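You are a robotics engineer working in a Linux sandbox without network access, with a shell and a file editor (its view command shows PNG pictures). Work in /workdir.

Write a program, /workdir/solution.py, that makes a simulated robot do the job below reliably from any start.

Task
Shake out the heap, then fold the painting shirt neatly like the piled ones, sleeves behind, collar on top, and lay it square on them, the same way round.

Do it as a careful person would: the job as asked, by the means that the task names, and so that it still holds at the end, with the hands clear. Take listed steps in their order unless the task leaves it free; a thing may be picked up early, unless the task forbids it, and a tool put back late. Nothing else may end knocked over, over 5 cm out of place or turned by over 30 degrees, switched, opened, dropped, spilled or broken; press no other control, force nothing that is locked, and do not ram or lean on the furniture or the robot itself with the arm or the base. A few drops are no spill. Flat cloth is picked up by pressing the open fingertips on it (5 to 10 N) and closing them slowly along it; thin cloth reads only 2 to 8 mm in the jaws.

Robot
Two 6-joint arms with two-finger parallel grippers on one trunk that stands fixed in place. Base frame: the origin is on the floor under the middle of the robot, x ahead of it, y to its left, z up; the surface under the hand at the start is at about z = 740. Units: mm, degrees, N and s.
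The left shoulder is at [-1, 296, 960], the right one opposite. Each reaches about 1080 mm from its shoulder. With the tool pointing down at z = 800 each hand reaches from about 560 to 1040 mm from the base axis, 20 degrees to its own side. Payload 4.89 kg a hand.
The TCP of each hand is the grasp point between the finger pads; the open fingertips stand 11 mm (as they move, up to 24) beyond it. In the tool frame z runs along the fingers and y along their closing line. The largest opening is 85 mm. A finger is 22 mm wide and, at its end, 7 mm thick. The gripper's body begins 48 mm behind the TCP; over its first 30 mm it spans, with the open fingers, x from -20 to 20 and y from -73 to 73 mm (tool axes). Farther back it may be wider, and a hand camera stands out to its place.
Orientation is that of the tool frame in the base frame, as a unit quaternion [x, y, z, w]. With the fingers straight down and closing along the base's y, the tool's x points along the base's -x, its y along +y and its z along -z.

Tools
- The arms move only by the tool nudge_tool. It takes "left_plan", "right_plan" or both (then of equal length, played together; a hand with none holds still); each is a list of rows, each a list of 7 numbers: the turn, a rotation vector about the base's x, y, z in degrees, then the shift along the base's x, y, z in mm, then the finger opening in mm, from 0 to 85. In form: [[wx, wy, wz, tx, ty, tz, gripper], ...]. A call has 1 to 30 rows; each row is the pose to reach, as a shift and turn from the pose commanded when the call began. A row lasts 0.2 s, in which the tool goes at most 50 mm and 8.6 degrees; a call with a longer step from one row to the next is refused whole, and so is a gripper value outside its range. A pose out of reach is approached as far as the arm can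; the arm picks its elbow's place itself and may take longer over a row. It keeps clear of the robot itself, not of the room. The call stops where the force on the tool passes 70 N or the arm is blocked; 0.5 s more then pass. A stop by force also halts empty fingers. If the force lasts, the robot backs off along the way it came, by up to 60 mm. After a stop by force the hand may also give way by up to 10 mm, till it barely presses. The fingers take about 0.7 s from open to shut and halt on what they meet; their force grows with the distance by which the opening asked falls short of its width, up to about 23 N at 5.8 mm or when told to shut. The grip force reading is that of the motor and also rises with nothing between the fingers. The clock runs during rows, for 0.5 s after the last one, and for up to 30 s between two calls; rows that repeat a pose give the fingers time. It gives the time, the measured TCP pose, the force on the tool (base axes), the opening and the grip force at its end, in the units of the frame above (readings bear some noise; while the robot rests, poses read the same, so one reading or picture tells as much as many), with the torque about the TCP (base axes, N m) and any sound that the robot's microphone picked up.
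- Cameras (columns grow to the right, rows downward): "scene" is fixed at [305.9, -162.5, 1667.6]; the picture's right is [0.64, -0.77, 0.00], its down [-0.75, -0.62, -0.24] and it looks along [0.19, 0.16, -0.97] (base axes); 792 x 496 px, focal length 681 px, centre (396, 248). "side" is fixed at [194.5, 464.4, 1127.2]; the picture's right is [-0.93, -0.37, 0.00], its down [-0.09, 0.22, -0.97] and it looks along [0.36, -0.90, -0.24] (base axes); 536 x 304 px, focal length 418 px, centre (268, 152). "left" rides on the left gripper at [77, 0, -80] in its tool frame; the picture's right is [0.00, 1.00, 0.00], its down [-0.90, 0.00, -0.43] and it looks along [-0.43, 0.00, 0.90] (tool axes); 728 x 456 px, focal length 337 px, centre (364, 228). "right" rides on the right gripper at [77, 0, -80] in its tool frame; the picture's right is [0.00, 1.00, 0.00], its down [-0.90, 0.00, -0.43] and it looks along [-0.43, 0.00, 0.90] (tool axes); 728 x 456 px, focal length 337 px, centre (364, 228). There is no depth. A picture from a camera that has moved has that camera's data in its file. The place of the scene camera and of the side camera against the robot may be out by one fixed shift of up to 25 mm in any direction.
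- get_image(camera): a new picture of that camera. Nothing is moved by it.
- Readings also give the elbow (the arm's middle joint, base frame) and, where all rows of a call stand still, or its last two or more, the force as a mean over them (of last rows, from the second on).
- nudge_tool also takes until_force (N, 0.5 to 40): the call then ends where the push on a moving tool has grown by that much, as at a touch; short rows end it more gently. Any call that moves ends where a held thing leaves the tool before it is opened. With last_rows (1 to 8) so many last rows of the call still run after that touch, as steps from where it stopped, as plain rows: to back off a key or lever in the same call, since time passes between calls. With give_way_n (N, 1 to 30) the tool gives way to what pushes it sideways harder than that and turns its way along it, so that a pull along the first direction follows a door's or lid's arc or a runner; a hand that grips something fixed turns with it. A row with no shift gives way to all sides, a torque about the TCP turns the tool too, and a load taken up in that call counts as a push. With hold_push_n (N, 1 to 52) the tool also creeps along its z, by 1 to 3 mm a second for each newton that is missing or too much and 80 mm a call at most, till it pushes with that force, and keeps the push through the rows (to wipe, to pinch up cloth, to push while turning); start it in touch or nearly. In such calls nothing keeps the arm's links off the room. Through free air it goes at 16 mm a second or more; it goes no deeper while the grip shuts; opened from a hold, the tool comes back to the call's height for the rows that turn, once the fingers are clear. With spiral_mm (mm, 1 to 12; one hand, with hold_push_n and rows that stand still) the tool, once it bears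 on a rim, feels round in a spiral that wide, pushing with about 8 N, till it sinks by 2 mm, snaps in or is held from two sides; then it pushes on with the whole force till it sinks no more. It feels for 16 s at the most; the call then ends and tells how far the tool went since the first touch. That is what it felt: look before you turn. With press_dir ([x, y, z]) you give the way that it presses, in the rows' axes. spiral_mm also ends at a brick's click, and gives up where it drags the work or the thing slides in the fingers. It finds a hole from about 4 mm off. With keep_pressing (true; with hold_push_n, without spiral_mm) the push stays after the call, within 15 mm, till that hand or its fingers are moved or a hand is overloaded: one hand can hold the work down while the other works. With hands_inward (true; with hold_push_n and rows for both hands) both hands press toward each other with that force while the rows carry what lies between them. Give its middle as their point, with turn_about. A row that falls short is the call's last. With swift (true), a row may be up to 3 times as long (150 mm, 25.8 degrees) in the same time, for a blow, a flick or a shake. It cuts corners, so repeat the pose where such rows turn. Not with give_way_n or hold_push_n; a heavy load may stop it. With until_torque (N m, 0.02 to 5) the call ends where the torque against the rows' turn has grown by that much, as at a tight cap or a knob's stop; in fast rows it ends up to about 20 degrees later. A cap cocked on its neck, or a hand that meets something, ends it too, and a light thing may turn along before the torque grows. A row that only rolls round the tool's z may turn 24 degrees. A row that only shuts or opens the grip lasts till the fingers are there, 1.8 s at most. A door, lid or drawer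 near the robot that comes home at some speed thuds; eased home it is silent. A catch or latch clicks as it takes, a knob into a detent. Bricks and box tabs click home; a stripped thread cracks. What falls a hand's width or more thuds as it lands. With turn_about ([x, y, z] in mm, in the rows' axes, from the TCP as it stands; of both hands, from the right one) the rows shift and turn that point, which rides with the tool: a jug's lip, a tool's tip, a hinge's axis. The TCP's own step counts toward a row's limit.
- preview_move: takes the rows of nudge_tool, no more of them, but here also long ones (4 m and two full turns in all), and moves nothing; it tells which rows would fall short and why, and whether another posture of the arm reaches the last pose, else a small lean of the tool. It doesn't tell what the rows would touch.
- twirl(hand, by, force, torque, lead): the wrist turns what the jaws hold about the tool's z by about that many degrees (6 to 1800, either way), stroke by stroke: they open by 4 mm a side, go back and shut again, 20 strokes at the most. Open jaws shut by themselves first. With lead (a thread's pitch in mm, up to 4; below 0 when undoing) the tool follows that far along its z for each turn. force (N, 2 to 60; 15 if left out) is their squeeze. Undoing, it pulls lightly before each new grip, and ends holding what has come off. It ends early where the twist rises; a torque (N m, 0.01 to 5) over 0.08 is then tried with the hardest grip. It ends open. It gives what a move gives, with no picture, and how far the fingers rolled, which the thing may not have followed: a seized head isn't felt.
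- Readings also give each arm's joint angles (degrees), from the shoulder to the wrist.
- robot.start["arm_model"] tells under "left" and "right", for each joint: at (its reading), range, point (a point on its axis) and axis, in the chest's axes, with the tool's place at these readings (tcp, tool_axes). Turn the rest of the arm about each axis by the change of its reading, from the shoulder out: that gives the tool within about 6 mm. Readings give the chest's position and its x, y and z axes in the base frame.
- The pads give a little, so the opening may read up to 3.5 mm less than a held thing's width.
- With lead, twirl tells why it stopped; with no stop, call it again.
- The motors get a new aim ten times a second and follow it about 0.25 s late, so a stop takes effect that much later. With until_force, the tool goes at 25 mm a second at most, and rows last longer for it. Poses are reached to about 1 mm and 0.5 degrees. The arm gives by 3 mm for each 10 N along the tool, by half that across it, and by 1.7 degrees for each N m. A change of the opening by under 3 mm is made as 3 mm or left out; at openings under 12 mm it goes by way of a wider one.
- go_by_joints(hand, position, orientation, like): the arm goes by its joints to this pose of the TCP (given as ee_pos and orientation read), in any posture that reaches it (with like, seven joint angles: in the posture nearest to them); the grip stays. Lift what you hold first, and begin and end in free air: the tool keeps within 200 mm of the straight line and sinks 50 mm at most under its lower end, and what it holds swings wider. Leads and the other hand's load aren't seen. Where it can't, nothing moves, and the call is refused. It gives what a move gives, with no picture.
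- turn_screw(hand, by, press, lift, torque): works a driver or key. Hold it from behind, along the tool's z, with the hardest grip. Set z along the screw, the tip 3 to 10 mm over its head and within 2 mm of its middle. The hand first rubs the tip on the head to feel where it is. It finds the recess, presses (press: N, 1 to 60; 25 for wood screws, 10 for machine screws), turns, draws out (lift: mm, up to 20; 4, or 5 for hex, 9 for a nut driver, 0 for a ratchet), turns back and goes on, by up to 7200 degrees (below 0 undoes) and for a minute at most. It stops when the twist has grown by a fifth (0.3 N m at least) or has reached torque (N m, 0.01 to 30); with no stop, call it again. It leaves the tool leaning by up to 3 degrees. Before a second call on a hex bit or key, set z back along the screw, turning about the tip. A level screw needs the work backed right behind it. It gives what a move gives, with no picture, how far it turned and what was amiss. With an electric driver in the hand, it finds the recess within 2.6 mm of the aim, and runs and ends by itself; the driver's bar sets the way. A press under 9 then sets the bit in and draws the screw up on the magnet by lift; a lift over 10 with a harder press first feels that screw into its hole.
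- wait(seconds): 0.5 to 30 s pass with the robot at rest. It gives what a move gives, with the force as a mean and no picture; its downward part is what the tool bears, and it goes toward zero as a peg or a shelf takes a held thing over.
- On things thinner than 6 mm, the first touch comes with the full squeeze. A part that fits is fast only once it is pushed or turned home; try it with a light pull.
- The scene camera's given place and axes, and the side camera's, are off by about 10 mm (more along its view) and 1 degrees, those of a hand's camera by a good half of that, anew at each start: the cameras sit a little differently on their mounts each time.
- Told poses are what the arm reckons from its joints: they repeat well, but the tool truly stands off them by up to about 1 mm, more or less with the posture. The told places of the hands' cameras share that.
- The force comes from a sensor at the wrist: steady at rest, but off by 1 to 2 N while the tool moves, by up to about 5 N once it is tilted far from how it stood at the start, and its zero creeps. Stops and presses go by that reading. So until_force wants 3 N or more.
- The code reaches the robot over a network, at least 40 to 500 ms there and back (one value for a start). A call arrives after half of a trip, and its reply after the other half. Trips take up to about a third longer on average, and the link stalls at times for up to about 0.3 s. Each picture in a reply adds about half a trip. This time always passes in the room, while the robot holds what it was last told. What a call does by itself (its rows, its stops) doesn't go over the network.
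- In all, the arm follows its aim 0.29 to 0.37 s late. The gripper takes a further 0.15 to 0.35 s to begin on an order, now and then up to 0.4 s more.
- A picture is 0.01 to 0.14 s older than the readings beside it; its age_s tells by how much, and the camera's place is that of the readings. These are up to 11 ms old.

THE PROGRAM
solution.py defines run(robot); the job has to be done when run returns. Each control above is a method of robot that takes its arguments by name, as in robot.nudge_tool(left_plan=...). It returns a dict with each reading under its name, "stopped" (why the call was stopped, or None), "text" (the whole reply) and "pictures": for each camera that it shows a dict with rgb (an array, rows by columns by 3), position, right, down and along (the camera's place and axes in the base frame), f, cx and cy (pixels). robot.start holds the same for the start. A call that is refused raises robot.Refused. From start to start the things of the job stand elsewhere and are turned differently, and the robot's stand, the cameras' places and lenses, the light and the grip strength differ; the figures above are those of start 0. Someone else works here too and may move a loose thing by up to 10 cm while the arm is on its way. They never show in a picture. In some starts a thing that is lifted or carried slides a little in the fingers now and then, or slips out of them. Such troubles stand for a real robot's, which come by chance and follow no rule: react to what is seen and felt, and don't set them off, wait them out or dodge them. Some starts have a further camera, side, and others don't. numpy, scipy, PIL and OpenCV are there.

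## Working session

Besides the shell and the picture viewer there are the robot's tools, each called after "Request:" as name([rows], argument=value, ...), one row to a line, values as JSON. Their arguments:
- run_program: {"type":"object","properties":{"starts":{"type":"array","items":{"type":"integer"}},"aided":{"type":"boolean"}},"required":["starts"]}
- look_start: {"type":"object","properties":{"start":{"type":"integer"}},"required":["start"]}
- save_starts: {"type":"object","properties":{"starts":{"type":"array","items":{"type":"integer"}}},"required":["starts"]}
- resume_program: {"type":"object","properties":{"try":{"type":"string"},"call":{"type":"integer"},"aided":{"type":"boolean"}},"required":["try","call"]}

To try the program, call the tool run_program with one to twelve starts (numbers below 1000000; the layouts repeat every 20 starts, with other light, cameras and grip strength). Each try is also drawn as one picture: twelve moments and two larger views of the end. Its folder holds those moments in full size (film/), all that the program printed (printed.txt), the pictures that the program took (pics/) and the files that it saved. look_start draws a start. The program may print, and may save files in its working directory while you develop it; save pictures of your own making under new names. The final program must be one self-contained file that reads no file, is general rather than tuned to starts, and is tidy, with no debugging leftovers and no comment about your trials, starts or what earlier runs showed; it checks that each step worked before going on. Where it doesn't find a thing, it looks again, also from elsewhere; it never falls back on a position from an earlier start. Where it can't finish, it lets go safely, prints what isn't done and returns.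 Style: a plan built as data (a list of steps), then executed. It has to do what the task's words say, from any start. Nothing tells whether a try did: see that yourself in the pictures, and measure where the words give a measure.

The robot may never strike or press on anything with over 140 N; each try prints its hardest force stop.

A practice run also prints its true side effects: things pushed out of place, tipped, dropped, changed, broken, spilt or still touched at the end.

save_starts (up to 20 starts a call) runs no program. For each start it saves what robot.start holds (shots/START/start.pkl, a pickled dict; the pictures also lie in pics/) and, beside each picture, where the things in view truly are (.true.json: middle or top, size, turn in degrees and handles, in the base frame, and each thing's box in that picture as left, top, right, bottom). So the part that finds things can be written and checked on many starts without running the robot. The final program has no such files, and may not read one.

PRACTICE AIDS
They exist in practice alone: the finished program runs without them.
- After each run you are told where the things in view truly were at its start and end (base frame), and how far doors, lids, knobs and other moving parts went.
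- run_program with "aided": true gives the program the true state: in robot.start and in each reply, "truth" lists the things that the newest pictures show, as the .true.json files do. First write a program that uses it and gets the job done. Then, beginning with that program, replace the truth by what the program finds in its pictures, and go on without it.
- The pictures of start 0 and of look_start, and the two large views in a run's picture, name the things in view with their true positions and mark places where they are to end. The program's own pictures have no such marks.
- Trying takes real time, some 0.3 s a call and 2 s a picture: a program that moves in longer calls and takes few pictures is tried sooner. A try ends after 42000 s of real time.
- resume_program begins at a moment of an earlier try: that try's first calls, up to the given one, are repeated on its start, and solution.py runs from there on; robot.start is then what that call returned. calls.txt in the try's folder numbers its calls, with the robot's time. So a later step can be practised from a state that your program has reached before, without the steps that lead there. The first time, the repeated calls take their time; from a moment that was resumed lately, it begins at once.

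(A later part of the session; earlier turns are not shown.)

```bash
cd /workdir && wc -l main.py && cat main.py | head -420
```

```text
921 main.py
"""Shake out a heaped T-shirt, fold it like the piled ones and lay it on them.

Lengths are in mm and angles in degrees, in the robot's base frame.
"""
import cv2
import numpy as np
from scipy import ndimage
from scipy.optimize import least_squares
from scipy.spatial.transform import Rotation

HANDS = ('left', 'right')
SIDE = {'left': 1, 'right': -1}
CAMERAS_OUT = {'left': -90, 'right': 90}    # yaws of two hands side by side that close along x
X, Y, Z = np.eye(3)
AHEAD = X[:2]
DOWN = Rotation.from_quat([0, 1, 0, 0])
TABLE = 741.0                       # height of the table top
TIP = 24.0                          # shut fingertips beyond the TCP
CAMERA = np.array([77, 0, -80 - TIP])   # hand camera from the fingertips, tool axes

# The garment. u runs from the tips of the neck toward the hem, v across from the middle.
LENGTH, HEM_WIDTH = 437, 312
FOLDED_LENGTH, FOLDED_WIDTH = 229, 189
DOTS_U = 155.5                      # the row of dots in the print
DOTS = ('pink', 'green', 'red', 'blue')     # from the wearer's right to left

MAP_ORIGIN, MAP_SIZE = np.array([100., -950.]), (950, 1500)
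HEM_X = 718                         # both arms reach all of a shirt whose hem lies here


class Trouble(Exception):
    """A step did not work out."""


class Missed(Trouble):
    """The fingers shut without the cloth, which lies as it lay."""


_log = None  #DEV
def log(*a):  #DEV
    global _log  #DEV
    _log = _log or open('log.txt', 'w')  #DEV
    print(*[np.round(x, 1).tolist() if isinstance(x, (np.ndarray, np.floating, float)) else x for x in a], file=_log, flush=True)  #DEV
# ---------------------------------------------------------------- plane geometry

def unit(v):
    return np.asarray(v, float) / np.linalg.norm(v)


def perp(v):
    """v turned a quarter turn to the left."""
    return np.array([-v[1], v[0]])


def heading(v):
    return np.degrees(np.arctan2(v[1], v[0]))


def toward(angle):
    return np.array([np.cos(np.radians(angle)), np.sin(np.radians(angle))])


def wrap(angle, about=0, period=360):
    return (angle - about + period / 2) % period - period / 2 + about


class Frame:
    """Places (u, v) on a shirt whose collar points along `up`; v grows to the robot's left."""

    def __init__(self, origin, up):
        self.origin, self.up = origin, unit(up)
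        self.across = perp(self.up) * np.sign(self.up[0])

    def at(self, u, v):
        return self.origin - self.up * u + self.across * v

    def of(self, points):
        return np.stack([(self.origin - points) @ self.up, (points - self.origin) @ self.across], -1)


# ---------------------------------------------------------------- hand poses
# A pose is [x, y, z of the fingertips, yaw, lean x, lean y, opening]. At yaw 0 the fingers close
# along y; the lean is a vector, in degrees, toward the side to which the hand's body tilts.

def pose(xy, z, yaw=0, lean=(0, 0), opening=0):
    return np.array([*xy, z, yaw, *lean, opening], float)


def rotation(p):
    tilt = Rotation.from_rotvec([-p[5], p[4], 0], degrees=True)
    return tilt * Rotation.from_euler('z', p[3], degrees=True) * DOWN


def yaw_and_lean(turn, yaw_near):
    body = -turn.apply(Z)
    lean = toward(heading(body)) * np.degrees(np.arccos(np.clip(body[2], -1, 1)))
    upright = Rotation.from_rotvec([lean[1], -lean[0], 0], degrees=True) * turn * DOWN.inv()
    return wrap(upright.as_rotvec(degrees=True)[2], yaw_near), lean


def changed(p, shift=(0, 0), rise=0, xy=None, z=None, yaw=None, lean=None, opening=None):
    q = p.copy()
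    q[:3] += [*shift, rise]
    for part, value in ((slice(0, 2), xy), (2, z), (3, yaw), (slice(4, 6), lean), (6, opening)):
        if value is not None:
            q[part] = value
    return q


def undercut(p):
    """How far the lowest corner of the fingers lies below the pose's point."""
    turn = rotation(p)
    return 11 * abs(turn.apply(X)[2]) + (p[6] / 2 + 3) * abs(turn.apply(Y)[2])


def edge_pose(xy, z, out, lean, yaw_near, opening=0):
    """A hand that leans toward `out` and closes along it, as for taking an edge."""
    return pose(xy, z, wrap(heading(out) + 90, yaw_near, 180), out * lean, opening)


def holding_pose(hand, xy, z, forward, pitch=0, splay=0, rolls=CAMERAS_OUT):
    """One of two hands that hold an edge side by side, pitched toward `forward` and splayed outward."""
    turn = Rotation.from_euler('ZYX', [heading(forward), pitch, -SIDE[hand] * splay], degrees=True)
    turn = turn * Rotation.from_euler('z', rolls[hand], degrees=True) * DOWN
    return pose(xy, z, *yaw_and_lean(turn, heading(forward) + rolls[hand]))


def abreast(middle, z, width, rolls, forward=AHEAD, pitch=0):
    return {h: holding_pose(h, middle + perp(forward) * SIDE[h] * width / 2, z, forward, pitch, 0, rolls)
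            for h in HANDS}


def rolls_for(first_turn, last_turn=0):
    """Which way round the hands take an edge, so that their wrists can follow as the pair turns."""
    mean = (first_turn + last_turn) / 2
    return CAMERAS_OUT if abs(mean) < 20 else dict.fromkeys(HANDS, -90 * np.sign(mean))


def one_after_another(*stages):
    return {h: [stage[h] for stage in stages] for h in stages[0]}


def eye_pose(place, yaw=0, lean=(0, 0)):
    """The pose that puts the hand's camera at `place`."""
    p = pose(place[:2], place[2], yaw, lean, 85)
    p[:3] -= rotation(p).apply(CAMERA)
    return p


def arch(start, end, height):
    """The way of an edge that is folded over."""
    shares = (.33, .62, .9, 1, .9, .62, .33, 0)
    return [changed(start + (end - start) * i / 8, rise=height * share) for i, share in enumerate(shares, 1)]


def release_way(p):
    """Open, draw the fingers off the cloth the way they lean, and lift them."""
    q = changed(p, opening=24)
    q[2] += undercut(q) - undercut(p)
    return [q, q, q] + [changed(q, q[4:6] * .65, rise, lean=q[4:6] * [share, 1]) for rise, share in ((6, 1), (40, .8), (90, .6))]


PARKED = {'left': pose((430, 370), 980, opening=85), 'right': pose((430, -420), 1000, opening=85)}


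# ---------------------------------------------------------------- the arms

class Arms:
    """Moves the hands along ways: {hand: pose or list of poses}."""

    def __init__(self, robot):
        self.robot, self.reading = robot, robot.start
        self.opening = {h: 0 if self.width(h) < 11 else min(85, self.width(h)) for h in HANDS}

    def width(self, hand):
        return self.reading[hand + '_grip_width']

    def pose(self, hand):
        turn = Rotation.from_quat(self.reading[hand + '_orientation'])
        joints = self.reading[hand + '_joint angles']
        tip = self.reading[hand + '_ee_pos'] + turn.apply(Z) * TIP
        return pose(tip[:2], tip[2], *yaw_and_lean(turn, SIDE[hand] * (joints[6] - joints[0])), self.opening[hand])

    def gap(self):
        return np.linalg.norm(self.pose('left')[:2] - self.pose('right')[:2])

    def plans(self, ways):
        plans = {}
        for hand, way in ways.items():
            back = Rotation.from_quat(self.reading[hand + '_orientation']).inv()
            plans[hand + '_plan'] = [
                [*(rotation(p) * back).as_rotvec(degrees=True).tolist(),
                 *(p[:3] - rotation(p).apply(Z) * TIP - self.reading[hand + '_ee_pos']).tolist(), float(p[6])]
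                for p in np.atleast_2d(way)]
        return plans

    def rows(self, ways, step, turn):
        """The ways cut into rows that are no longer than step and turn."""
        ways = np.stack([np.r_[[self.pose(h)], np.atleast_2d(way)] for h, way in ways.items()], 1)
        rows = []
        for start, end in zip(ways, ways[1:]):
            change = end - start
            angle = np.linalg.norm(change[:, 3:6], axis=1)
            length = np.linalg.norm(change[:, :3], axis=1) + np.radians(angle) * TIP
            count = int(np.ceil(max(1, length.max() / step, angle.max() / turn)))
            rows += [np.c_[(start + change * i / count)[:, :6], end[:, 6]] for i in range(1, count + 1)]
        return np.array(rows)

    def move(self, ways, step=45, turn=8, rest=0, **options):
        """Follow the ways. True if until_force ended the move; any other stop is Trouble."""
        rows = self.rows(ways, step, turn)
        rows = np.r_[rows, np.repeat(rows[-1:], rest, 0)]
        calls = max(np.ceil(len(rows) / 30), np.ceil(np.ptp(rows[..., 3], axis=0).max() / 140))
        for part in np.array_split(rows, calls):
            ways = dict(zip(ways, part.swapaxes(0, 1)))
            self.reading = self.robot.nudge_tool(**self.plans(ways), **options)
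            self.opening.update({h: way[-1, 6] for h, way in ways.items()})
            stopped = self.reading.get('stopped')
            if stopped and 'until_force' in options and 'as much as was asked' in stopped:
                return True
            if stopped:
                self.say('STOPPED')  #DEV
                raise Trouble(stopped)
            for hand, way in ways.items():
                miss = self.pose(hand) - way[-1]
                if 'hold_push_n' not in options and max(np.linalg.norm(miss[:3]) / 2, np.linalg.norm(miss[3:6])) > 6:
                    self.say('SHORT'); log(way[-1], self.reading['text'][-900:])  #DEV
                    raise Trouble(f'the {hand} hand fell short')
        return False

    def fly(self, **ways):
        """A quick move of empty hands."""
        self.move(ways, step=80, turn=20, rest=1, swift=True)

    def reaches(self, ways):
        text = self.robot.preview_move(**self.plans(ways))['text']
        if 'short' in text: log('   preview', text[:150])  #DEV
        return 'short' not in text

    def first_in_reach(self, choices, ways_of):
        for choice in choices:
            if self.reaches(ways_of(choice)):
                log('   choice', choice)  #DEV
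                return choice
        raise Trouble('the cloth is out of reach')

    def pinch(self, grips, slide=0, least=1.0):
        """Press the open fingers down `slide` mm short of grips, slide them there, and shut them."""
        back = {h: toward(heading(p[4:6])) * slide for h, p in grips.items()}
        self.move({h: [changed(p, back[h], undercut(p) + rise) for rise in (35, 4)] for h, p in grips.items()})
        ways = {}
        for hand in grips:
            way = [changed(self.pose(hand), -back[hand] * share) for share in (0, 0, 0, .33, .67, 1)[:6 if slide else 2]]
            ways[hand] = way + [changed(way[-1], opening=0)]
        self.move(ways, hold_push_n=7, press_dir=[0, 0, -1])
        self.say('pinched')  #DEV
        if min(map(self.width, grips)) < least:
            raise Missed('the fingers missed the cloth')

    def check_hold(self, least=1.0):
        if min(map(self.width, HANDS)) < least:
            raise Trouble('the cloth slipped out of the fingers')

    def release(self, hands=HANDS):
        self.move({h: release_way(self.pose(h)) for h in hands})

    def picture(self):
        reply = self.robot.get_image(camera='right')
        for t in reply.get('truth') or []:  #DEV
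            if 'own_corners' in t and t['top_z'] != 851: log('   truth', *[np.array(t[k]).astype(int).tolist() for k in ('own_corners', 'neck')], t['lies_open'], t['top_z'])  #DEV
        return reply['pictures']['right']
    def say(self, tag):  #DEV
        l = self.reading  #DEV
        log(f"[{tag}] t={l['time']} {(l.get('stopped') or '')[:90]}", *[f"{h[0]}:{np.round(self.pose(h)[:6]).astype(int).tolist()} F{l[h+'_wrist_force']} g{self.width(h)}" for h in HANDS])  #DEV


# ---------------------------------------------------------------- seeing

def camera(picture, mount):
    """Place and axes of the camera; mount is the error of the told ones (shift, then turn)."""
    axes = np.array([picture[k] for k in ('right', 'down', 'along')], float).T
    return picture['position'] + axes @ mount[:3], axes @ Rotation.from_rotvec(mount[3:], degrees=True).as_matrix()


def lens(picture):
    return np.array([[picture['f'], 0, picture['cx'] - .5], [0, picture['f'], picture['cy'] - .5], [0, 0, 1]])


def project(picture, mount, points):
    place, axes = camera(picture, mount)
    rays = (points - place) @ axes @ lens(picture).T
    return rays[..., :2] / rays[..., 2:]


def fit_mount(sights, points):
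    """The mount error and the points' places that best explain (picture, pixels) pairs."""
    def misfit(v):
        pixels = [(project(picture, v[:6], v[6:].reshape(-1, 3)) - seen).ravel() for picture, seen in sights]
        return np.r_[np.concatenate(pixels) / .5, v[:3] / 6, v[3:6] / .6]

    fit = least_squares(misfit, np.r_[np.zeros(6), points.ravel()], loss='soft_l1')
    return fit.x[:6], fit.x[6:].reshape(-1, 3), np.sqrt(np.mean(fit.fun[:-6] ** 2)) * .5


def disc(radius):
    return cv2.getStructuringElement(cv2.MORPH_ELLIPSE, (2 * radius + 1, 2 * radius + 1))


class TopView:
    """Pictures redrawn as seen from straight above, a cell for each millimetre, for things at height z."""

    def __init__(self, mount, z):
        self.mount, self.z = mount, z
        self.rgb = np.zeros((*MAP_SIZE[::-1], 3), np.float32)
        self.seen = np.zeros(MAP_SIZE[::-1], bool)

    def add(self, picture, leave_out=None):
        """Fill the cells not seen so far; leave_out gives the corners of a body to be ignored."""
        place, axes = camera(picture, self.mount)
        to_pixels = lens(picture) @ axes.T @ np.c_[X, Y, np.r_[MAP_ORIGIN, self.z] - place]

        def redraw(image):
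            return cv2.warpPerspective(image, to_pixels, MAP_SIZE, flags=cv2.INTER_LINEAR | cv2.WARP_INVERSE_MAP)

        rgb = np.array(picture['rgb'], np.float32)[..., :3]
        grey = (rgb.min(2) > .7 * rgb.max(2)) & (rgb.max(2) > 70)
        if grey.any():
            rgb *= 180 / np.median(rgb[grey], 0)
        rgb = cv2.GaussianBlur(redraw(rgb), (0, 0), .8)
        if leave_out is not None:
            shadow = place + (leave_out - place) * (self.z - place[2]) / (leave_out[:, 2:] - place[2])
            cv2.fillConvexPoly(rgb, cv2.convexHull((shadow[:, :2] - MAP_ORIGIN).astype(np.int32)), (180, 180, 180))
        rows, columns = np.indices(grey.shape)
        right, down = (columns - picture['cx']) / picture['f'], (rows - picture['cy']) / picture['f']
        past_fingers = (down < .09) | ((abs(right) < .2) & (down < .55))
        new = (cv2.erode(redraw(past_fingers.astype(np.float32)), disc(3)) > .99) & ~self.seen
        self.rgb[new] = rgb[new]
        self.seen |= new
        r, g, b = np.moveaxis(self.rgb, 2, 0)
        self.tints = {'pink': np.minimum(r - g, 3 * (b - .9 * g)) / (r + 20),
                      'green': (g - np.maximum(r, b)) / (g + 20),
                      'red': np.minimum(r - 1.6 * g, 1.5 * r - 3 * b) / (r + 20),
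                      'blue': (b - np.maximum(r, g)) / (b + 20)}
        yellow = (b < .54 * r) & (g > .6 * r) & (g < 1.02 * r) & (r > 28)
        cloth = (yellow | (np.max(list(self.tints.values()), 0) > .15)).astype(np.uint8)
        self.cloth = cv2.morphologyEx(cv2.morphologyEx(cloth, cv2.MORPH_OPEN, disc(1)), cv2.MORPH_CLOSE, disc(2))
        return self

    def outlines(self):
        """The outlines of the pieces of cloth, the largest first, anticlockwise in steps of 2 mm."""
        found = cv2.findContours(self.cloth, cv2.RETR_EXTERNAL, cv2.CHAIN_APPROX_NONE)[0]
        found = sorted((c for c in found if cv2.contourArea(c) > 4000), key=cv2.contourArea, reverse=True)
        return [evenly(c[:, 0] + MAP_ORIGIN) for c in found]

    def cut_off(self, outline):
        """The points of an outline that lie at the rim of what was seen."""
        columns, rows = (outline - MAP_ORIGIN).astype(int).T
        return outline[cv2.erode(self.seen.astype(np.uint8), disc(4))[rows, columns] == 0]

    def spots(self, tint, whole=True):
        """The middles of the dots of that tint; with whole false, also of dots that are partly hidden."""
        strength = self.tints[tint]
        labels = ndimage.label(strength > .12)[0]
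        found = []
        for label, box in enumerate(ndimage.find_objects(labels), 1):
            spot = labels[box] == label
            weight = np.clip(strength[box] / np.percentile(strength[box][spot], 80) - .4, 0, .3) * spot
            size = (weight > 0).sum()
            if (150 < size < 700 and max(spot.shape) < 1.5 * min(spot.shape)) or (not whole and 40 < size < 700):
                found.append(ndimage.center_of_mass(weight)[::-1] + MAP_ORIGIN + [box[1].start, box[0].start])
        return found

    def dot_rows(self):
        """Every complete row of the print's dots, in the order of DOTS."""
        pinks, greens, reds, blues = map(self.spots, DOTS)
        return [np.array([pink, green, red, blue])
                for blue in blues for red in reds if 20 < np.linalg.norm(red - blue) < 36
                for green in greens if np.linalg.norm(green - 2 * red + blue) < 8
                for pink in pinks if np.linalg.norm(pink - 3 * red + 2 * blue) < 12]

    def wearers_right(self, outline):
        """The way to the wearer's right on this piece of cloth, or None if its print does not show."""
        blues, reds = ([p for p in self.spots(tint, False) if depth(outline, p) > 0] for tint in ('blue', 'red'))
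        pairs = [red - blue for blue in blues for red in reds if 12 < np.linalg.norm(red - blue) < 40]
        return unit(pairs[0]) if pairs else None


def evenly(outline):
    points = ndimage.gaussian_filter1d(outline, 2, axis=0, mode='wrap')
    if cv2.contourArea(points.astype(np.float32), True) < 0:
        points = points[::-1]
    points = np.r_[points, points[:1]]
    run_length = np.r_[0, np.cumsum(np.linalg.norm(np.diff(points, axis=0), axis=1))]
    at = np.arange(0, run_length[-1], 2)
    return np.c_[np.interp(at, run_length, points[:, 0]), np.interp(at, run_length, points[:, 1])]


def depth(outline, point):
    """How far the point lies inside the outline."""
    return cv2.pointPolygonTest(outline.astype(np.float32), tuple(map(float, point)), True)


def extreme(points, way):
    """The tip of the points in that direction."""
    reach = points @ unit(way)
    near_tip = (reach > reach.max() - 3) & (np.linalg.norm(points - points[reach.argmax()], axis=1) < 25)
    return points[near_tip].mean(0)


def far_ends(outline):
    distances = np.linalg.norm(outline[:, None] - outline, axis=2)
    return outline[list(np.unravel_index(distances.argmax(), distances.shape))]


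def find_hem(outline):
    """Two square corners a hem's width apart with a straight edge between them; the shirt lies to their left."""
    count, span = len(outline), 15
    bend = wrap(heading((np.roll(outline, -span, 0) - outline).T) - heading((outline - np.roll(outline, span, 0)).T))
    corners = np.flatnonzero((bend > 30) & (bend >= ndimage.maximum_filter1d(bend, 2 * span + 1, mode='wrap')))
    best, hem = 3.6, None
```

```bash
cd /workdir && sed -n 420,921p main.py
```

```text
    best, hem = 3.6, None
    for i in corners:
        for j in corners:
            width = np.linalg.norm(outline[j] - outline[i])
            if not HEM_WIDTH - 65 < width < HEM_WIDTH + 40:
                continue
            inward = perp(outline[j] - outline[i]) / width
            bow = (outline[np.arange(i, i + (j - i) % count) % count] - outline[i]) @ inward
            skew = [wrap(heading(outline[(k + step) % count] - outline[k]) - heading(inward))
                    for k, step in ((i, -35), (j, 35))]
            misfit = abs(bow).max() / 12 + np.sum(np.square(skew)) / 30 ** 2 + ((width - HEM_WIDTH) / 38) ** 2
            if misfit < best:
                best, hem = misfit, outline[[i, j]]
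    log('   hem', hem if hem is not None else None, best)  #DEV
    return hem


def edge_point(outline, point, out):
    """Where the line through `point` along `out` leaves the cloth."""
    offsets = outline - point
    beside = (abs(offsets @ perp(out)) < 6) & (abs(offsets @ out) < 45)
    return point + out * (offsets[beside] @ out).max() if beside.any() else point


def neck_frame(outline, foot, up):
    """The frame from the middle of the neck to `foot`, the middle of the other end."""
    frame = Frame(foot, up)
    for _ in range(3):
        v = frame.of(outline)[:, 1]
        tips = [extreme(outline[(v * side > 5) & (v * side < 85)], frame.up + .2 * side * frame.across)
                for side in (1, -1)]
        frame = Frame(np.mean(tips, 0), np.mean(tips, 0) - foot)
    return frame


def side_edge(frame, outline, side, first, last):
    """How far out one side lies, every 10 mm from u = first to u = last."""
    u, v = frame.of(outline).T
    return np.array([np.max(v[abs(u - at) < 5] * side, initial=0) for at in np.arange(first, last, 10)])


# ---------------------------------------------------------------- the job

LEANS = (35, 30, 25, 20, 14, 8)


class Job:
    def __init__(self, robot):
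        self.arms = Arms(robot)
        self.mount = np.zeros(6)
        self.pile = self.pile_top = None        # frame and height of the pile's top shirt
        self.view = self.outline = None         # the shirt as last seen
        self.shirt = self.length = None         # its frame and its length in that frame
        self.middle_y = 0
        self.rolls = CAMERAS_OUT                # which way round the hands hold the shirt
        self.misses = 0                         # pinches in a row that missed
        import os; self.n = int(os.getcwd().split('start')[-1]) if 'start' in os.getcwd() else 6  #DEV

    # -- looking

    def look(self, eye=None, z=TABLE + 4):
        """See the whole outline of the shirt, adding pictures from elsewhere as needed."""
        arms, view = self.arms, TopView(self.mount, z)
        eye = np.array((325, self.middle_y) if eye is None else eye, float)
        elsewhere = [(470, 0), (300, -250), (300, 220), (470, -300), (470, 220)]
        pile_body = np.array([[*self.pile.at(u, v), height] for u in (-20, FOLDED_LENGTH + 20)
                              for v in (-115, 115) for height in (TABLE, self.pile_top + 5)])
        self.park_left()
        for _ in range(6):
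            arms.fly(right=eye_pose(np.r_[np.clip(eye, (250, -350), (480, 220)), TABLE + 530]))
            outlines = view.add(arms.picture(), pile_body).outlines()
            cut = view.cut_off(outlines[0]) if outlines else []
            if outlines and not len(cut):
                break
            eye = cut[len(cut) // 2] - (130, 0) if outlines else elsewhere.pop() if elsewhere else eye
        if not outlines:
            raise Trouble('the shirt is not to be seen')
        self.view, self.outline = view, outlines[0]
        self.shots = getattr(self, 'shots', 0) + 1  #DEV
        cv2.imwrite(f'top{self.shots:02d}.jpg', np.clip(view.rgb[650:1250, 110:710, ::-1], 0, 255).astype(np.uint8).transpose(1, 0, 2)[::-1, ::-1])  #DEV

    def park_left(self):
        if np.linalg.norm(self.arms.pose('left')[:3] - PARKED['left'][:3]) > 20:
            self.arms.fly(left=PARKED['left'])

    def pile_dots(self, eye, near=None):
        """A picture from the pose `eye`, and the pile's dots in it or None."""
        self.arms.fly(right=eye)
        picture, z = self.arms.picture(), self.pile_top or TABLE + 36
        rows = TopView(self.mount, z).add(picture).dot_rows()
        rows = [row for row in rows if near is None or np.linalg.norm(row.mean(0) - near) < 130]
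        return picture, np.c_[min(rows, key=lambda row: row[0, 1]), [z] * 4] if rows else None

    def set_pile(self, dots):
        up = perp(unit(dots[3, :2] - dots[0, :2]))
        self.pile, self.pile_top = Frame(dots[:, :2].mean(0) + up * DOTS_U, up), dots[:, 2].mean()
        log('   pile', self.pile.origin, heading(up), self.pile_top)  #DEV

    def find_pile(self):
        """Find the pile by its print, and learn from several views of it how the hand camera sits."""
        self.park_left()
        for xy in ((490, -450), (490, -620), (450, -250), (560, -450)):
            dots = self.pile_dots(pose(xy, 1120, lean=(15, 0), opening=85))[1]
            if dots is not None:
                break
        else:
            raise Trouble('the pile is not to be seen')
        sights = []
        for yaw, lean, distance, aside in (
                (0, (25, 0), 300, (50, 0)), (70, (20, 20), 260, (30, 0)), (70, (0, -12), 330, (0, 0)),
                (0, (-5, 0), 300, (0, 100)), (-60, (15, -25), 280, (40, -60)), (-60, (25, 15), 240, (0, 0)),
                (0, (45, 0), 220, (0, -60))):
            ray = rotation(pose((0, 0), 0, yaw, lean)).apply([-.2, 0, .98])
            eye = eye_pose(dots.mean(0) - ray * distance + [*aside, 0], yaw, lean)
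            if self.arms.reaches({'right': eye}):
                picture, seen = self.pile_dots(eye, dots.mean(0)[:2])
                if seen is not None:
                    sights.append((picture, project(picture, self.mount, seen)))
        self.arms.fly(right=pose((490, -450), 1080, lean=(10, 0), opening=85))
        if len(sights) < 4:
            raise Trouble('the pile was seen from too few sides')
        mount, dots, pixel_error = fit_mount(sights, dots)
        log('   mount', len(sights), np.round(mount, 2).tolist(), dots, round(pixel_error, 2))  #DEV
        if pixel_error > 1:
            raise Trouble('the views of the pile do not agree')
        self.mount = mount
        self.set_pile(dots)
        self.middle_y = max(0, max(self.pile.at(u, FOLDED_WIDTH / 2)[1] for u in (0, FOLDED_LENGTH)) + 265)

    # -- opening the shirt

    def take(self, grips_at, slide=0, least=1.0, leans=LEANS):
        """Bring both hands over grips_at(lean), with the most lean in reach, and pinch."""
        arms = self.arms
        grips = grips_at(leans[0])
        far, near = sorted(HANDS, key=lambda h: -grips[h][0])
        in_line = grips[far][0] - grips[near][0] > abs(grips[far][1] - grips[near][1])
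        ready = {h: pose((450, SIDE[h] * 230), 990, grips[h][3], opening=grips[h][6]) for h in HANDS}
        arms.fly(**ready)

        def slide_at(lean):
            return slide if lean >= 30 else 0       # steeper fingers would jam on the table

        def entry(lean):
            ways = {}
            for hand, grip in grips_at(lean).items():
                short = changed(grip, toward(heading(grip[4:6])) * slide_at(lean))
                above = changed(short, rise=70)
                ways[hand] = [ready[near] if in_line and hand == near else above, above, short]
            return ways

        lean = arms.first_in_reach(leans, entry)
        arms.fly(**{h: way[:1 + in_line] for h, way in entry(lean).items()})
        arms.pinch(grips_at(lean), slide_at(lean), least)
        self.misses = 0

    def take_edge(self, spots, outs, yaws):
        """Take the edge of the cloth at two spots, from outside."""
        inset = 9 + 5 * self.misses
        inset += 4 * (self.n % 3)  #DEV
        self.take(lambda lean: {h: edge_pose(spots[h] - outs[h] * inset, TABLE, outs[h], lean, yaws[h], 30)
                                for h in HANDS}, slide=22 + inset)

    def take_ends(self, ends, last_turn=0):
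        """Pinch two ends of the shirt from above; ends[0] is for the left hand."""
        line = unit(ends[0] - ends[1])
        turn, inset = wrap(heading(line) - 90), 14 + 8 * self.misses
        self.rolls = rolls_for(turn, last_turn)
        log('   ends', *ends, turn)  #DEV
        self.take(lambda lean: {h: pose(end - line * SIDE[h] * inset, TABLE + 2, turn + self.rolls[h], line * SIDE[h] * lean, 36)
                                for h, end in zip(HANDS, ends)}, leans=(12, 6, 0))

    def withdraw(self):
        """Take the empty hands back to their own sides, the nearer one first if they stand in line."""
        arms = self.arms
        now = {h: arms.pose(h) for h in HANDS}
        far, near = sorted(HANDS, key=lambda h: -now[h][0])
        home = {'left': PARKED['left'], 'right': pose((450, -200), 1020, opening=85)}
        if now[far][0] - now[near][0] > abs(now[far][1] - now[near][1]):
            arms.fly(**{near: home[near]})
        arms.fly(**home)

    def hang_and_shake(self, height, width, widest):
        """Lift what both hands hold, draw it taut and shake it. Gives the width at which it is held."""
        arms, rolls, middle, z = self.arms, self.rolls, np.array([500, self.middle_y]), TABLE + height
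        arms.move({h: changed(arms.pose(h), rise=50) for h in HANDS})
        arms.move(one_after_another(abreast(middle, TABLE + height * .55, np.clip(arms.gap(), 220, widest), rolls),
                                    abreast(middle, z, width, rolls)))
        taut = arms.move(abreast(middle, z, widest, rolls), step=10, until_force=4)
        arms.say('taut')  #DEV
        width = arms.gap() - 8 * taut
        swings = [abreast(middle + AHEAD * way * 70, z + 10 + way * 15, width, rolls) for way in (1, -1, 1, -1)]
        arms.move(one_after_another(*swings, abreast(middle, z, width, rolls)), step=148, rest=2, swift=True)
        arms.check_hold()
        return width

    def trail(self, width, start, end, first_pitch, last_pitches):
        """Lay the hanging shirt down: the hands go from start to end, each an (x, z), leaning the way they go."""
        arms, start, end = self.arms, np.array(start, float), np.array(end, float)

        def ways(last_pitch):
            stages = []
            for on, down, turned in ((0, 0, 0), (.14, .11, 0), (.77, .79, .5), (.93, .94, 1), (1, 1, 1)):
                x, z = start + (end - start) * (on, down)
                pitch = np.sign(end[0] - start[0]) * (first_pitch + (last_pitch - first_pitch) * turned)
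                stages.append(abreast(np.array([x, self.middle_y]), z, width, self.rolls, AHEAD, pitch))
            return one_after_another(*stages)

        pitch = arms.first_in_reach(last_pitches, lambda pitch: {
            h: way + release_way(way[-1])[3:] for h, way in ways(pitch).items()})
        arms.move(ways(pitch))
        arms.say('laid')  #DEV
        arms.release()
        self.withdraw()

    def shake_by_ends(self, ends):
        """Shake the shirt out by two ends and lay it down; held by its sleeves, it then shows its hem."""
        self.take_ends(ends)
        width = self.hang_and_shake(365, 360, 520)
        self.trail(width, (685, TABLE + 365), (340, TABLE + 25), 20, (0,))

    def change_hands(self, ends):
        """Turn the shirt a quarter turn by two ends, so that each hand can take the other one. Gives these."""
        arms, middle = self.arms, np.array([520., self.middle_y])
        self.take_ends(ends, last_turn=90)
        turn = wrap(heading(ends[0] - ends[1]) - 90)
        arms.move({h: changed(arms.pose(h), rise=50) for h in HANDS})
        arms.move(one_after_another(*[
            abreast(middle, TABLE + height, 420, self.rolls, toward(turn + (90 - turn) * share))
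            for share, height in ((.1, 200), (.4, 260), (.7, 260), (1, 200), (1, 20))]))
        arms.say('turned')  #DEV
        arms.release()
        self.withdraw()
        self.look(middle - (90, 0))
        return [extreme(self.outline, AHEAD * way) for way in (1, -1)]

    def lay_by_hem(self, corners, out):
        """Hang the shirt by its hem and lay it down flat, hem away from the robot."""
        line = unit(corners[0] - corners[1])
        turn = wrap(heading(line) - 90)
        self.rolls = rolls_for(turn)
        self.take_edge({h: edge_point(self.outline, corner - line * SIDE[h] * 12, out) for h, corner in zip(HANDS, corners)},
                       dict.fromkeys(HANDS, out), {h: turn + self.rolls[h] for h in HANDS})
        width = self.hang_and_shake(LENGTH + 25, HEM_WIDTH - 50, HEM_WIDTH - 20)
        self.trail(width, (HEM_X - LENGTH - 13, TABLE + LENGTH + 25), (HEM_X - 8, TABLE + 10), 0, (38, 33, 28, 22))

    def lies_ready(self, hem):
        """Whether the shirt lies spread out, face down and where it can be folded."""
        foot, up = hem.mean(0), perp(unit(hem[1] - hem[0]))
        if up @ AHEAD > -.96 or abs(foot[0] - HEM_X) > 35 or self.view.wearers_right(self.outline) is not None:
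            return False
        self.shirt = neck_frame(self.outline, foot, up)
        self.length = self.shirt.of(edge_point(self.outline, foot, -up))[0]
        body = [side_edge(self.shirt, self.outline, side, 240, LENGTH - 40) for side in (1, -1)]
        sleeves = [side_edge(self.shirt, self.outline, side, 60, 220).max() for side in (1, -1)]
        log('   flat?', self.shirt.origin, heading(self.shirt.up), heading(up), self.length, np.min(body), np.max(body), np.array(sleeves))  #DEV
        return (abs(self.length - LENGTH) < 20 and self.shirt.up @ up > np.cos(np.radians(7))
                and np.min(body) > HEM_WIDTH / 2 - 30 and np.max(body) < HEM_WIDTH / 2 + 20
                and min(sleeves) > HEM_WIDTH / 2 + 25)

    def spread_out(self):
        """Shake the shirt out by its sleeves, then by its hem, till it lies flat and face down.

        To end up the right way round on the pile, it must hang with the wearer's right in the left hand.
        """
        shaken = False
        for _ in range(8):
            self.look()
            hem = find_hem(self.outline)
            if hem is None:
                self.look(self.outline.mean(0) - (60, 0))
                self.shake_by_ends(sorted(far_ends(self.outline), key=lambda p: -p[1]))
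                shaken = True
                continue
            if self.lies_ready(hem):
                return
            up, right = perp(unit(hem[1] - hem[0])), self.view.wearers_right(self.outline)
            corners = hem[::-1] if right is None or right @ (hem[1] - hem[0]) > 0 else hem
            line = unit(corners[0] - corners[1])
            top = self.outline[(self.outline - hem[0]) @ up > 120]
            sleeves = [extreme(top, line * side + .2 * up) for side in (1, -1)]
            log('   handed', right if right is not None else None, heading(line))  #DEV
            if line[1] > .6 and shaken:
                self.lay_by_hem(corners, -up)
                shaken = False
            else:
                self.shake_by_ends(sleeves if line[1] > -.15 else self.change_hands(sleeves[::-1]))
                shaken = True
        raise Trouble('the shirt does not lie flat')

    # -- folding

    def fold_over(self, ends_at, arch_share, step):
        """Carry the held edge over to ends_at(lean), with the most lean in reach, and let go."""
        arms = self.arms

        def ways(lean):
            return {h: arch(arms.pose(h), end, arch_share * np.linalg.norm(end[:2] - arms.pose(h)[:2]))
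                    for h, end in ends_at(lean).items()}

        chosen = ways(arms.first_in_reach(LEANS, lambda lean: {
            h: way + release_way(way[-1])[3:] for h, way in ways(lean).items()}))
        arms.move(chosen, step=step)
        arms.say('folded')  #DEV
        arms.release()
        self.withdraw()

    def follow(self, open_side=0):
        """Find the frame of the partly folded shirt again; open_side is the one that is not yet folded in."""
        shirt = Frame(self.outline.mean(0), self.shirt.up)
        for _ in range(2):
            end = shirt.of(self.outline)[:, 0].max()
            edges = {side: side_edge(shirt, self.outline, side, end - 60, end - 20).mean() for side in (1, -1)}
            v = open_side * (edges[open_side] - HEM_WIDTH / 2 - 2) if open_side else (edges[1] - edges[-1]) / 2
            foot = edge_point(self.outline, shirt.at(end, v), -shirt.up)
            shirt = neck_frame(self.outline, foot, shirt.up)
        self.shirt, self.length = shirt, shirt.of(foot)[0]
        log('   frame', shirt.origin, heading(shirt.up), self.length)  #DEV

    def check_size(self, length, sides):
        edges = np.array([side_edge(self.shirt, self.outline, side, 50, self.length - 20) for side in sides])
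        log('   edges', edges[:, ::3].astype(int).tolist())  #DEV
        if abs(self.length - length) > 25 or abs(edges - FOLDED_WIDTH / 2).max() > 26:
            raise Trouble('the fold is not straight')

    def fold_side(self, side, open_side):
        """Fold one side with its sleeve onto the back."""
        shirt, crease = self.shirt, FOLDED_WIDTH / 2 + 3
        out, u = shirt.across * side, shirt.of(self.outline)[:, 0]
        hem_hand, sleeve_hand = HANDS[::side]
        corner = extreme(self.outline[u > LENGTH / 2], out - shirt.up)
        sleeve = extreme(self.outline[abs(u - 110) < 12], out)
        spots = {sleeve_hand: sleeve, hem_hand: edge_point(self.outline, corner + shirt.up * 12, out)}
        heights = {sleeve_hand: TABLE + 20, hem_hand: TABLE + 14}
        log('   side', side, *[shirt.of(p) for p in spots.values()])  #DEV
        self.take_edge(spots, dict.fromkeys(HANDS, out), dict.fromkeys(HANDS, 0))
        held = {h: shirt.of(self.arms.pose(h)[:2]) for h in HANDS}
        self.fold_over(lambda lean: {h: edge_pose(shirt.at(u, side * (2 * crease + 3) - v), heights[h], -out, lean, 0)
                                     for h, (u, v) in held.items()}, .36, 30)
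        self.look()
        self.follow(open_side)
        self.check_size(LENGTH, [side] if open_side else [1, -1])

    def fold_in_half(self):
        """Fold the hem up to the shoulders."""
        shirt = self.shirt
        v = {h: SIDE[h] * (side_edge(shirt, self.outline, SIDE[h], self.length - 45, self.length - 15).mean() - 18)
             for h in HANDS}
        self.take_edge({h: edge_point(self.outline, shirt.at(self.length, v[h]), -shirt.up) for h in HANDS},
                       {h: unit(-shirt.up + .2 * SIDE[h] * shirt.across) for h in HANDS}, CAMERAS_OUT)
        inset = {h: self.length - shirt.of(self.arms.pose(h)[:2])[0] for h in HANDS}
        self.fold_over(lambda lean: {h: holding_pose(h, shirt.at(24 + inset[h], v[h]), TABLE + 24, -shirt.up, -lean, 7)
                                     for h in HANDS}, .42, 35)
        self.look(z=TABLE + 9)
        self.follow()
        self.check_size(FOLDED_LENGTH, [1, -1])

    # -- stacking

    def look_at_pile(self):
        """See where the pile stands now."""
        near = self.pile.at(DOTS_U, 0)
        for aside, height in (((0, 0), 330), ((0, 0), 450), ((60, 90), 450), ((60, -90), 450)):
            place = np.r_[near + aside, self.pile_top + height]
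            eye = eye_pose(np.r_[max(place[0], 330), place[1:]], lean=(22, 0))
            dots = self.pile_dots(eye, near)[1] if self.arms.reaches({'right': eye}) else None
            if dots is not None:
                return self.set_pile(dots)
        raise Trouble('the pile is not to be seen')

    def laying_way(self, hand, held, first, last, short=0):
        """The way of a hand that lays the hanging bundle down, `short` mm off its place on the pile.

        held is the hand's place on the bundle; first and last are its pitch and splay.
        """
        pile, (u, v), hanging = self.pile, held, self.length - held[0]
        end = pile.at(u + 4, v) + unit(pile.across - .8 * pile.up) * short
        return [holding_pose(hand, end - pile.up * (hanging + 8) * back, self.pile_top + 14 + hanging * up, pile.up,
                             *(np.array(last) + np.subtract(first, last) * back))
                for back, up in ((1, 1.15), (1, .97), (.7, .83), (.4, .56), (.27, .39), (.15, .22), (.05, .04), (0, 0))]

    def lift_bundle(self):
        """Hang the bundle by the corners of its collar end. Gives the hands' places on it."""
        arms, shirt = self.arms, self.shirt
        inset = 56 + 8 * self.misses
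        spots = {h: shirt.at(inset, SIDE[h] * (side_edge(shirt, self.outline, SIDE[h], 50, 90).mean() - 15)) for h in HANDS}
        outs = {h: unit(shirt.up + .2 * SIDE[h] * shirt.across) for h in HANDS}
        self.rolls = CAMERAS_OUT
        self.take(lambda lean: {h: edge_pose(spots[h], TABLE, outs[h], lean, CAMERAS_OUT[h], 44) for h in HANDS},
                  slide=inset - 25, least=4.5)
        held = {h: shirt.of(arms.pose(h)[:2]) for h in HANDS}
        hanging = self.length - inset
        arms.move({h: [holding_pose(h, shirt.at(u + hanging * on, v), TABLE + hanging * up, -shirt.up, pitch, 10)
                       for on, up, pitch in ((.3, .6, -20), (.7, .95, -6), (.9, 1.45, 0))]
                   for h, (u, v) in held.items()}, step=30)
        gap = arms.gap()
        arms.move({h: changed(arms.pose(h), shirt.across * SIDE[h] * 16) for h in HANDS}, step=4, until_force=3)
        arms.say('taut')  #DEV
        for hand in HANDS:
            held[hand][1] += SIDE[hand] * max(0, arms.gap() - gap - 8) / 2
        arms.check_hold(least=4)
        return held

    def stack(self):
        """Carry the bundle to the pile and lay it there face up.

        Where the left arm cannot reach that far, it leans more, then lets go early, and at last
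        the bundle is laid short of its place and drawn home by the right hand.
        """
        arms = self.arms
        self.look_at_pile()
        held = self.lift_bundle()

        def ways(first, last, early, short):
            left = self.laying_way('left', held['left'], first, last, short)
            right = self.laying_way('right', held['right'], (max(25, first[0]), 10), (42, 10), short)
            return {'left': left[:len(left) - early], 'right': right[:len(right) - early]}

        choices = [(first, last, 0, 0) for first, last in (
            ((25, 10), (42, 10)), ((45, 10), (42, 10)), ((58, 10), (42, 20)), ((45, 28), (38, 28)), ((45, 42), (28, 45)))]
        near = list(choices)  #DEV
        choices += [((25, 45), (10, 52), early, 0) for early in (0, 2, 3, 4)]
        choices += [((15, 50), (5, 52), 4, short) for short in range(20, 200, 20)]
        n = self.n % 20  #DEV
        if n == 19: choices = [((25, 45), (10, 52), 0, short) for short in range(0, 200, 20)]  #DEV
        if n == 3: choices = [(*c[:2], 0, 120) for c in near]  #DEV
        if n == 4: choices = [(*c[:2], 4, 0) for c in near]  #DEV
        first, last, early, short = arms.first_in_reach(choices, lambda choice: {
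            h: way + release_way(way[-1])[3:] for h, way in ways(*choice).items()})
        chosen = ways(first, last, early, short)
        arms.move({h: way[0] for h, way in chosen.items()}, step=30, rest=2)
        arms.check_hold(least=4)
        arms.picture()  #DEV
        arms.move({h: way[1:] for h, way in chosen.items()}, step=25)
        arms.say('laid')  #DEV
        arms.picture()  #DEV
        if early or short:
            arms.release(['left'])
            arms.picture()  #DEV
            rest = ways(first, last, 0, short)['right'][len(chosen['right']):]
            arms.move({'right': rest + ways(first, last, 0, 0)['right'][-1:]}, step=18)
            arms.picture()  #DEV
        arms.release(['right'] if early or short else HANDS)
        arms.fly(left=pose((480, 0), 980, opening=85))
        self.park_left()

    def inspect(self):
        old = self.pile
        near = old.at(FOLDED_LENGTH / 2, 0)
        self.arms.fly(right=eye_pose(np.r_[max(near[0], 330), near[1], self.pile_top + 400], lean=(22, 0)))
        picture = self.arms.picture()
        view = TopView(self.mount, self.pile_top + 15).add(picture)
        for row in view.dot_rows(): log('   dots', old.of(row.mean(0)), wrap(heading(row[3] - row[0]) + 90 - heading(old.up)))  #DEV
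        grid = np.stack(np.meshgrid(np.arange(-60, 290, .7), np.arange(175, -175, -.7), indexing='ij'), -1)  #DEV
        xy = (old.origin - old.up * grid[..., :1] + old.across * grid[..., 1:] - MAP_ORIGIN).astype(np.float32)  #DEV
        im = np.clip(cv2.remap(view.rgb, xy[..., 0], xy[..., 1], cv2.INTER_LINEAR)[..., ::-1], 0, 255).astype(np.uint8).copy()  #DEV
        cv2.rectangle(im, (int(80.5 / .7), int(60 / .7)), (int(269.5 / .7), int(289 / .7)), (255, 0, 0), 1); cv2.imwrite('final.jpg', im)  #DEV
        self.arms.fly(right=eye_pose(np.r_[near + old.up * 230 + old.across * 60, self.pile_top + 150], heading(old.up), old.up * 72)); self.arms.picture()  #DEV

    def clear_hands(self):
        self.arms.fly(**PARKED)

    def let_go(self):
        self.arms.release()
        self.withdraw()


PLAN = [
    ('find the pile', Job.find_pile, ()),
    ('shake the shirt out and spread it face down', Job.spread_out, ()),
    ('fold in the left side', Job.fold_side, (1, -1)),
    ('fold in the right side', Job.fold_side, (-1, 0)),
    ('fold the hem up to the collar', Job.fold_in_half, ()),
    ('lay the shirt on the pile', Job.stack, ()),
    ('check the pile', Job.inspect, ()),
    ('clear the hands', Job.clear_hands, ()),
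]


def run(robot):
    job = Job(robot)
    step = 0
    while step < len(PLAN):
        name, action, arguments = PLAN[step]
        log('==', name, job.arms.reading['time'])  #DEV
        try:
            action(job, *arguments)
            step += 1
        except Missed as trouble:
            log('MISSED')  #DEV
            job.misses += 1
            job.let_go()
            job.look()
            if job.misses > 2:
                print(f'Not done: {name} ({trouble})')
                return
        except Trouble as trouble:
            log('TROUBLE', trouble)  #DEV
            print(f'Not done: {name} ({trouble})')
            return
        except robot.Refused as trouble:  #DEV
            import traceback; log('REFUSED', trouble, traceback.format_exc()); print('refused', name); return  #DEV
```

```bash
cd /workdir && cat montage.py last.py; ls runs | tail -15; ls runs/024_start1 runs/024_start1/pics | head -80
```

```text
import sys, cv2, numpy as np
def montage(files, out, cols=4, w=480, labels=None):
    ims=[]
    for i,f in enumerate(files):
        im=cv2.imread(f) if isinstance(f,str) else f
        if im is None: im=np.zeros((300,480,3),np.uint8)
        h=int(im.shape[0]*w/im.shape[1])
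        im=cv2.resize(im,(w,h),interpolation=cv2.INTER_AREA)
        lab=labels[i] if labels else (f[-28:] if isinstance(f,str) else str(i))
        cv2.putText(im,lab,(4,14),cv2.FONT_HERSHEY_SIMPLEX,0.45,(0,0,0),3)
        cv2.putText(im,lab,(4,14),cv2.FONT_HERSHEY_SIMPLEX,0.45,(0,255,255),1)
        ims.append(im)
    H=max(i.shape[0] for i in ims)
    ims=[np.pad(i,((0,H-i.shape[0]),(0,0),(0,0))) for i in ims]
    while len(ims)%cols: ims.append(np.zeros_like(ims[0]))
    cv2.imwrite(out,np.vstack([np.hstack(ims[i:i+cols]) for i in range(0,len(ims),cols)]))
if __name__=='__main__':
    montage(sys.argv[4:],sys.argv[1],int(sys.argv[2]),int(sys.argv[3]))
import glob,sys,os
from montage import montage
d=sys.argv[1]; n=int(sys.argv[2]); cols=int(sys.argv[3]) if len(sys.argv)>3 else 3
fs=sorted(glob.glob(f'runs/{d}/pics/*.png'),key=lambda f:int(os.path.basename(f).split('_')[0]))[-n:]
montage(fs,'tmp/m.png',cols,min(728,1800//cols),[os.path.basename(f) for f in fs])
023_start5
023_start7
023_start9
024_start0
024_start1
024_start11
024_start16
024_start18
024_start19
024_start2
024_start3
024_start4
024_start5
024_start7
024_start9
runs/024_start1:
calls.txt
film
film.png
final.jpg
log.txt
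pics
printed.txt
solution.py
top01.jpg
top02.jpg
top03.jpg
top04.jpg
top05.jpg
top06.jpg
top07.jpg
top08.jpg
top09.jpg

runs/024_start1/pics:
000_left.json
000_left.png
000_right.json
000_right.png
000_scene.json
000_scene.png
000_side.json
000_side.png
003_right.json
003_right.png
007_right.json
007_right.png
010_right.json
010_right.png
013_right.json
013_right.png
017_right.json
017_right.png
020_right.json
020_right.png
024_right.json
024_right.png
027_right.json
027_right.png
031_right.json
031_right.png
033_right.json
033_right.png
053_right.json
053_right.png
068_right.json
068_right.png
071_right.json
071_right.png
091_right.json
091_right.png
109_right.json
109_right.png
112_right.json
112_right.png
126_right.json
126_right.png
128_right.json
128_right.png
142_right.json
142_right.png
155_right.json
155_right.png
158_right.json
158_right.png
173_right.json
173_right.png
175_right.json
175_right.png
181_right.json
181_right.png
183_right.json
183_right.png
```

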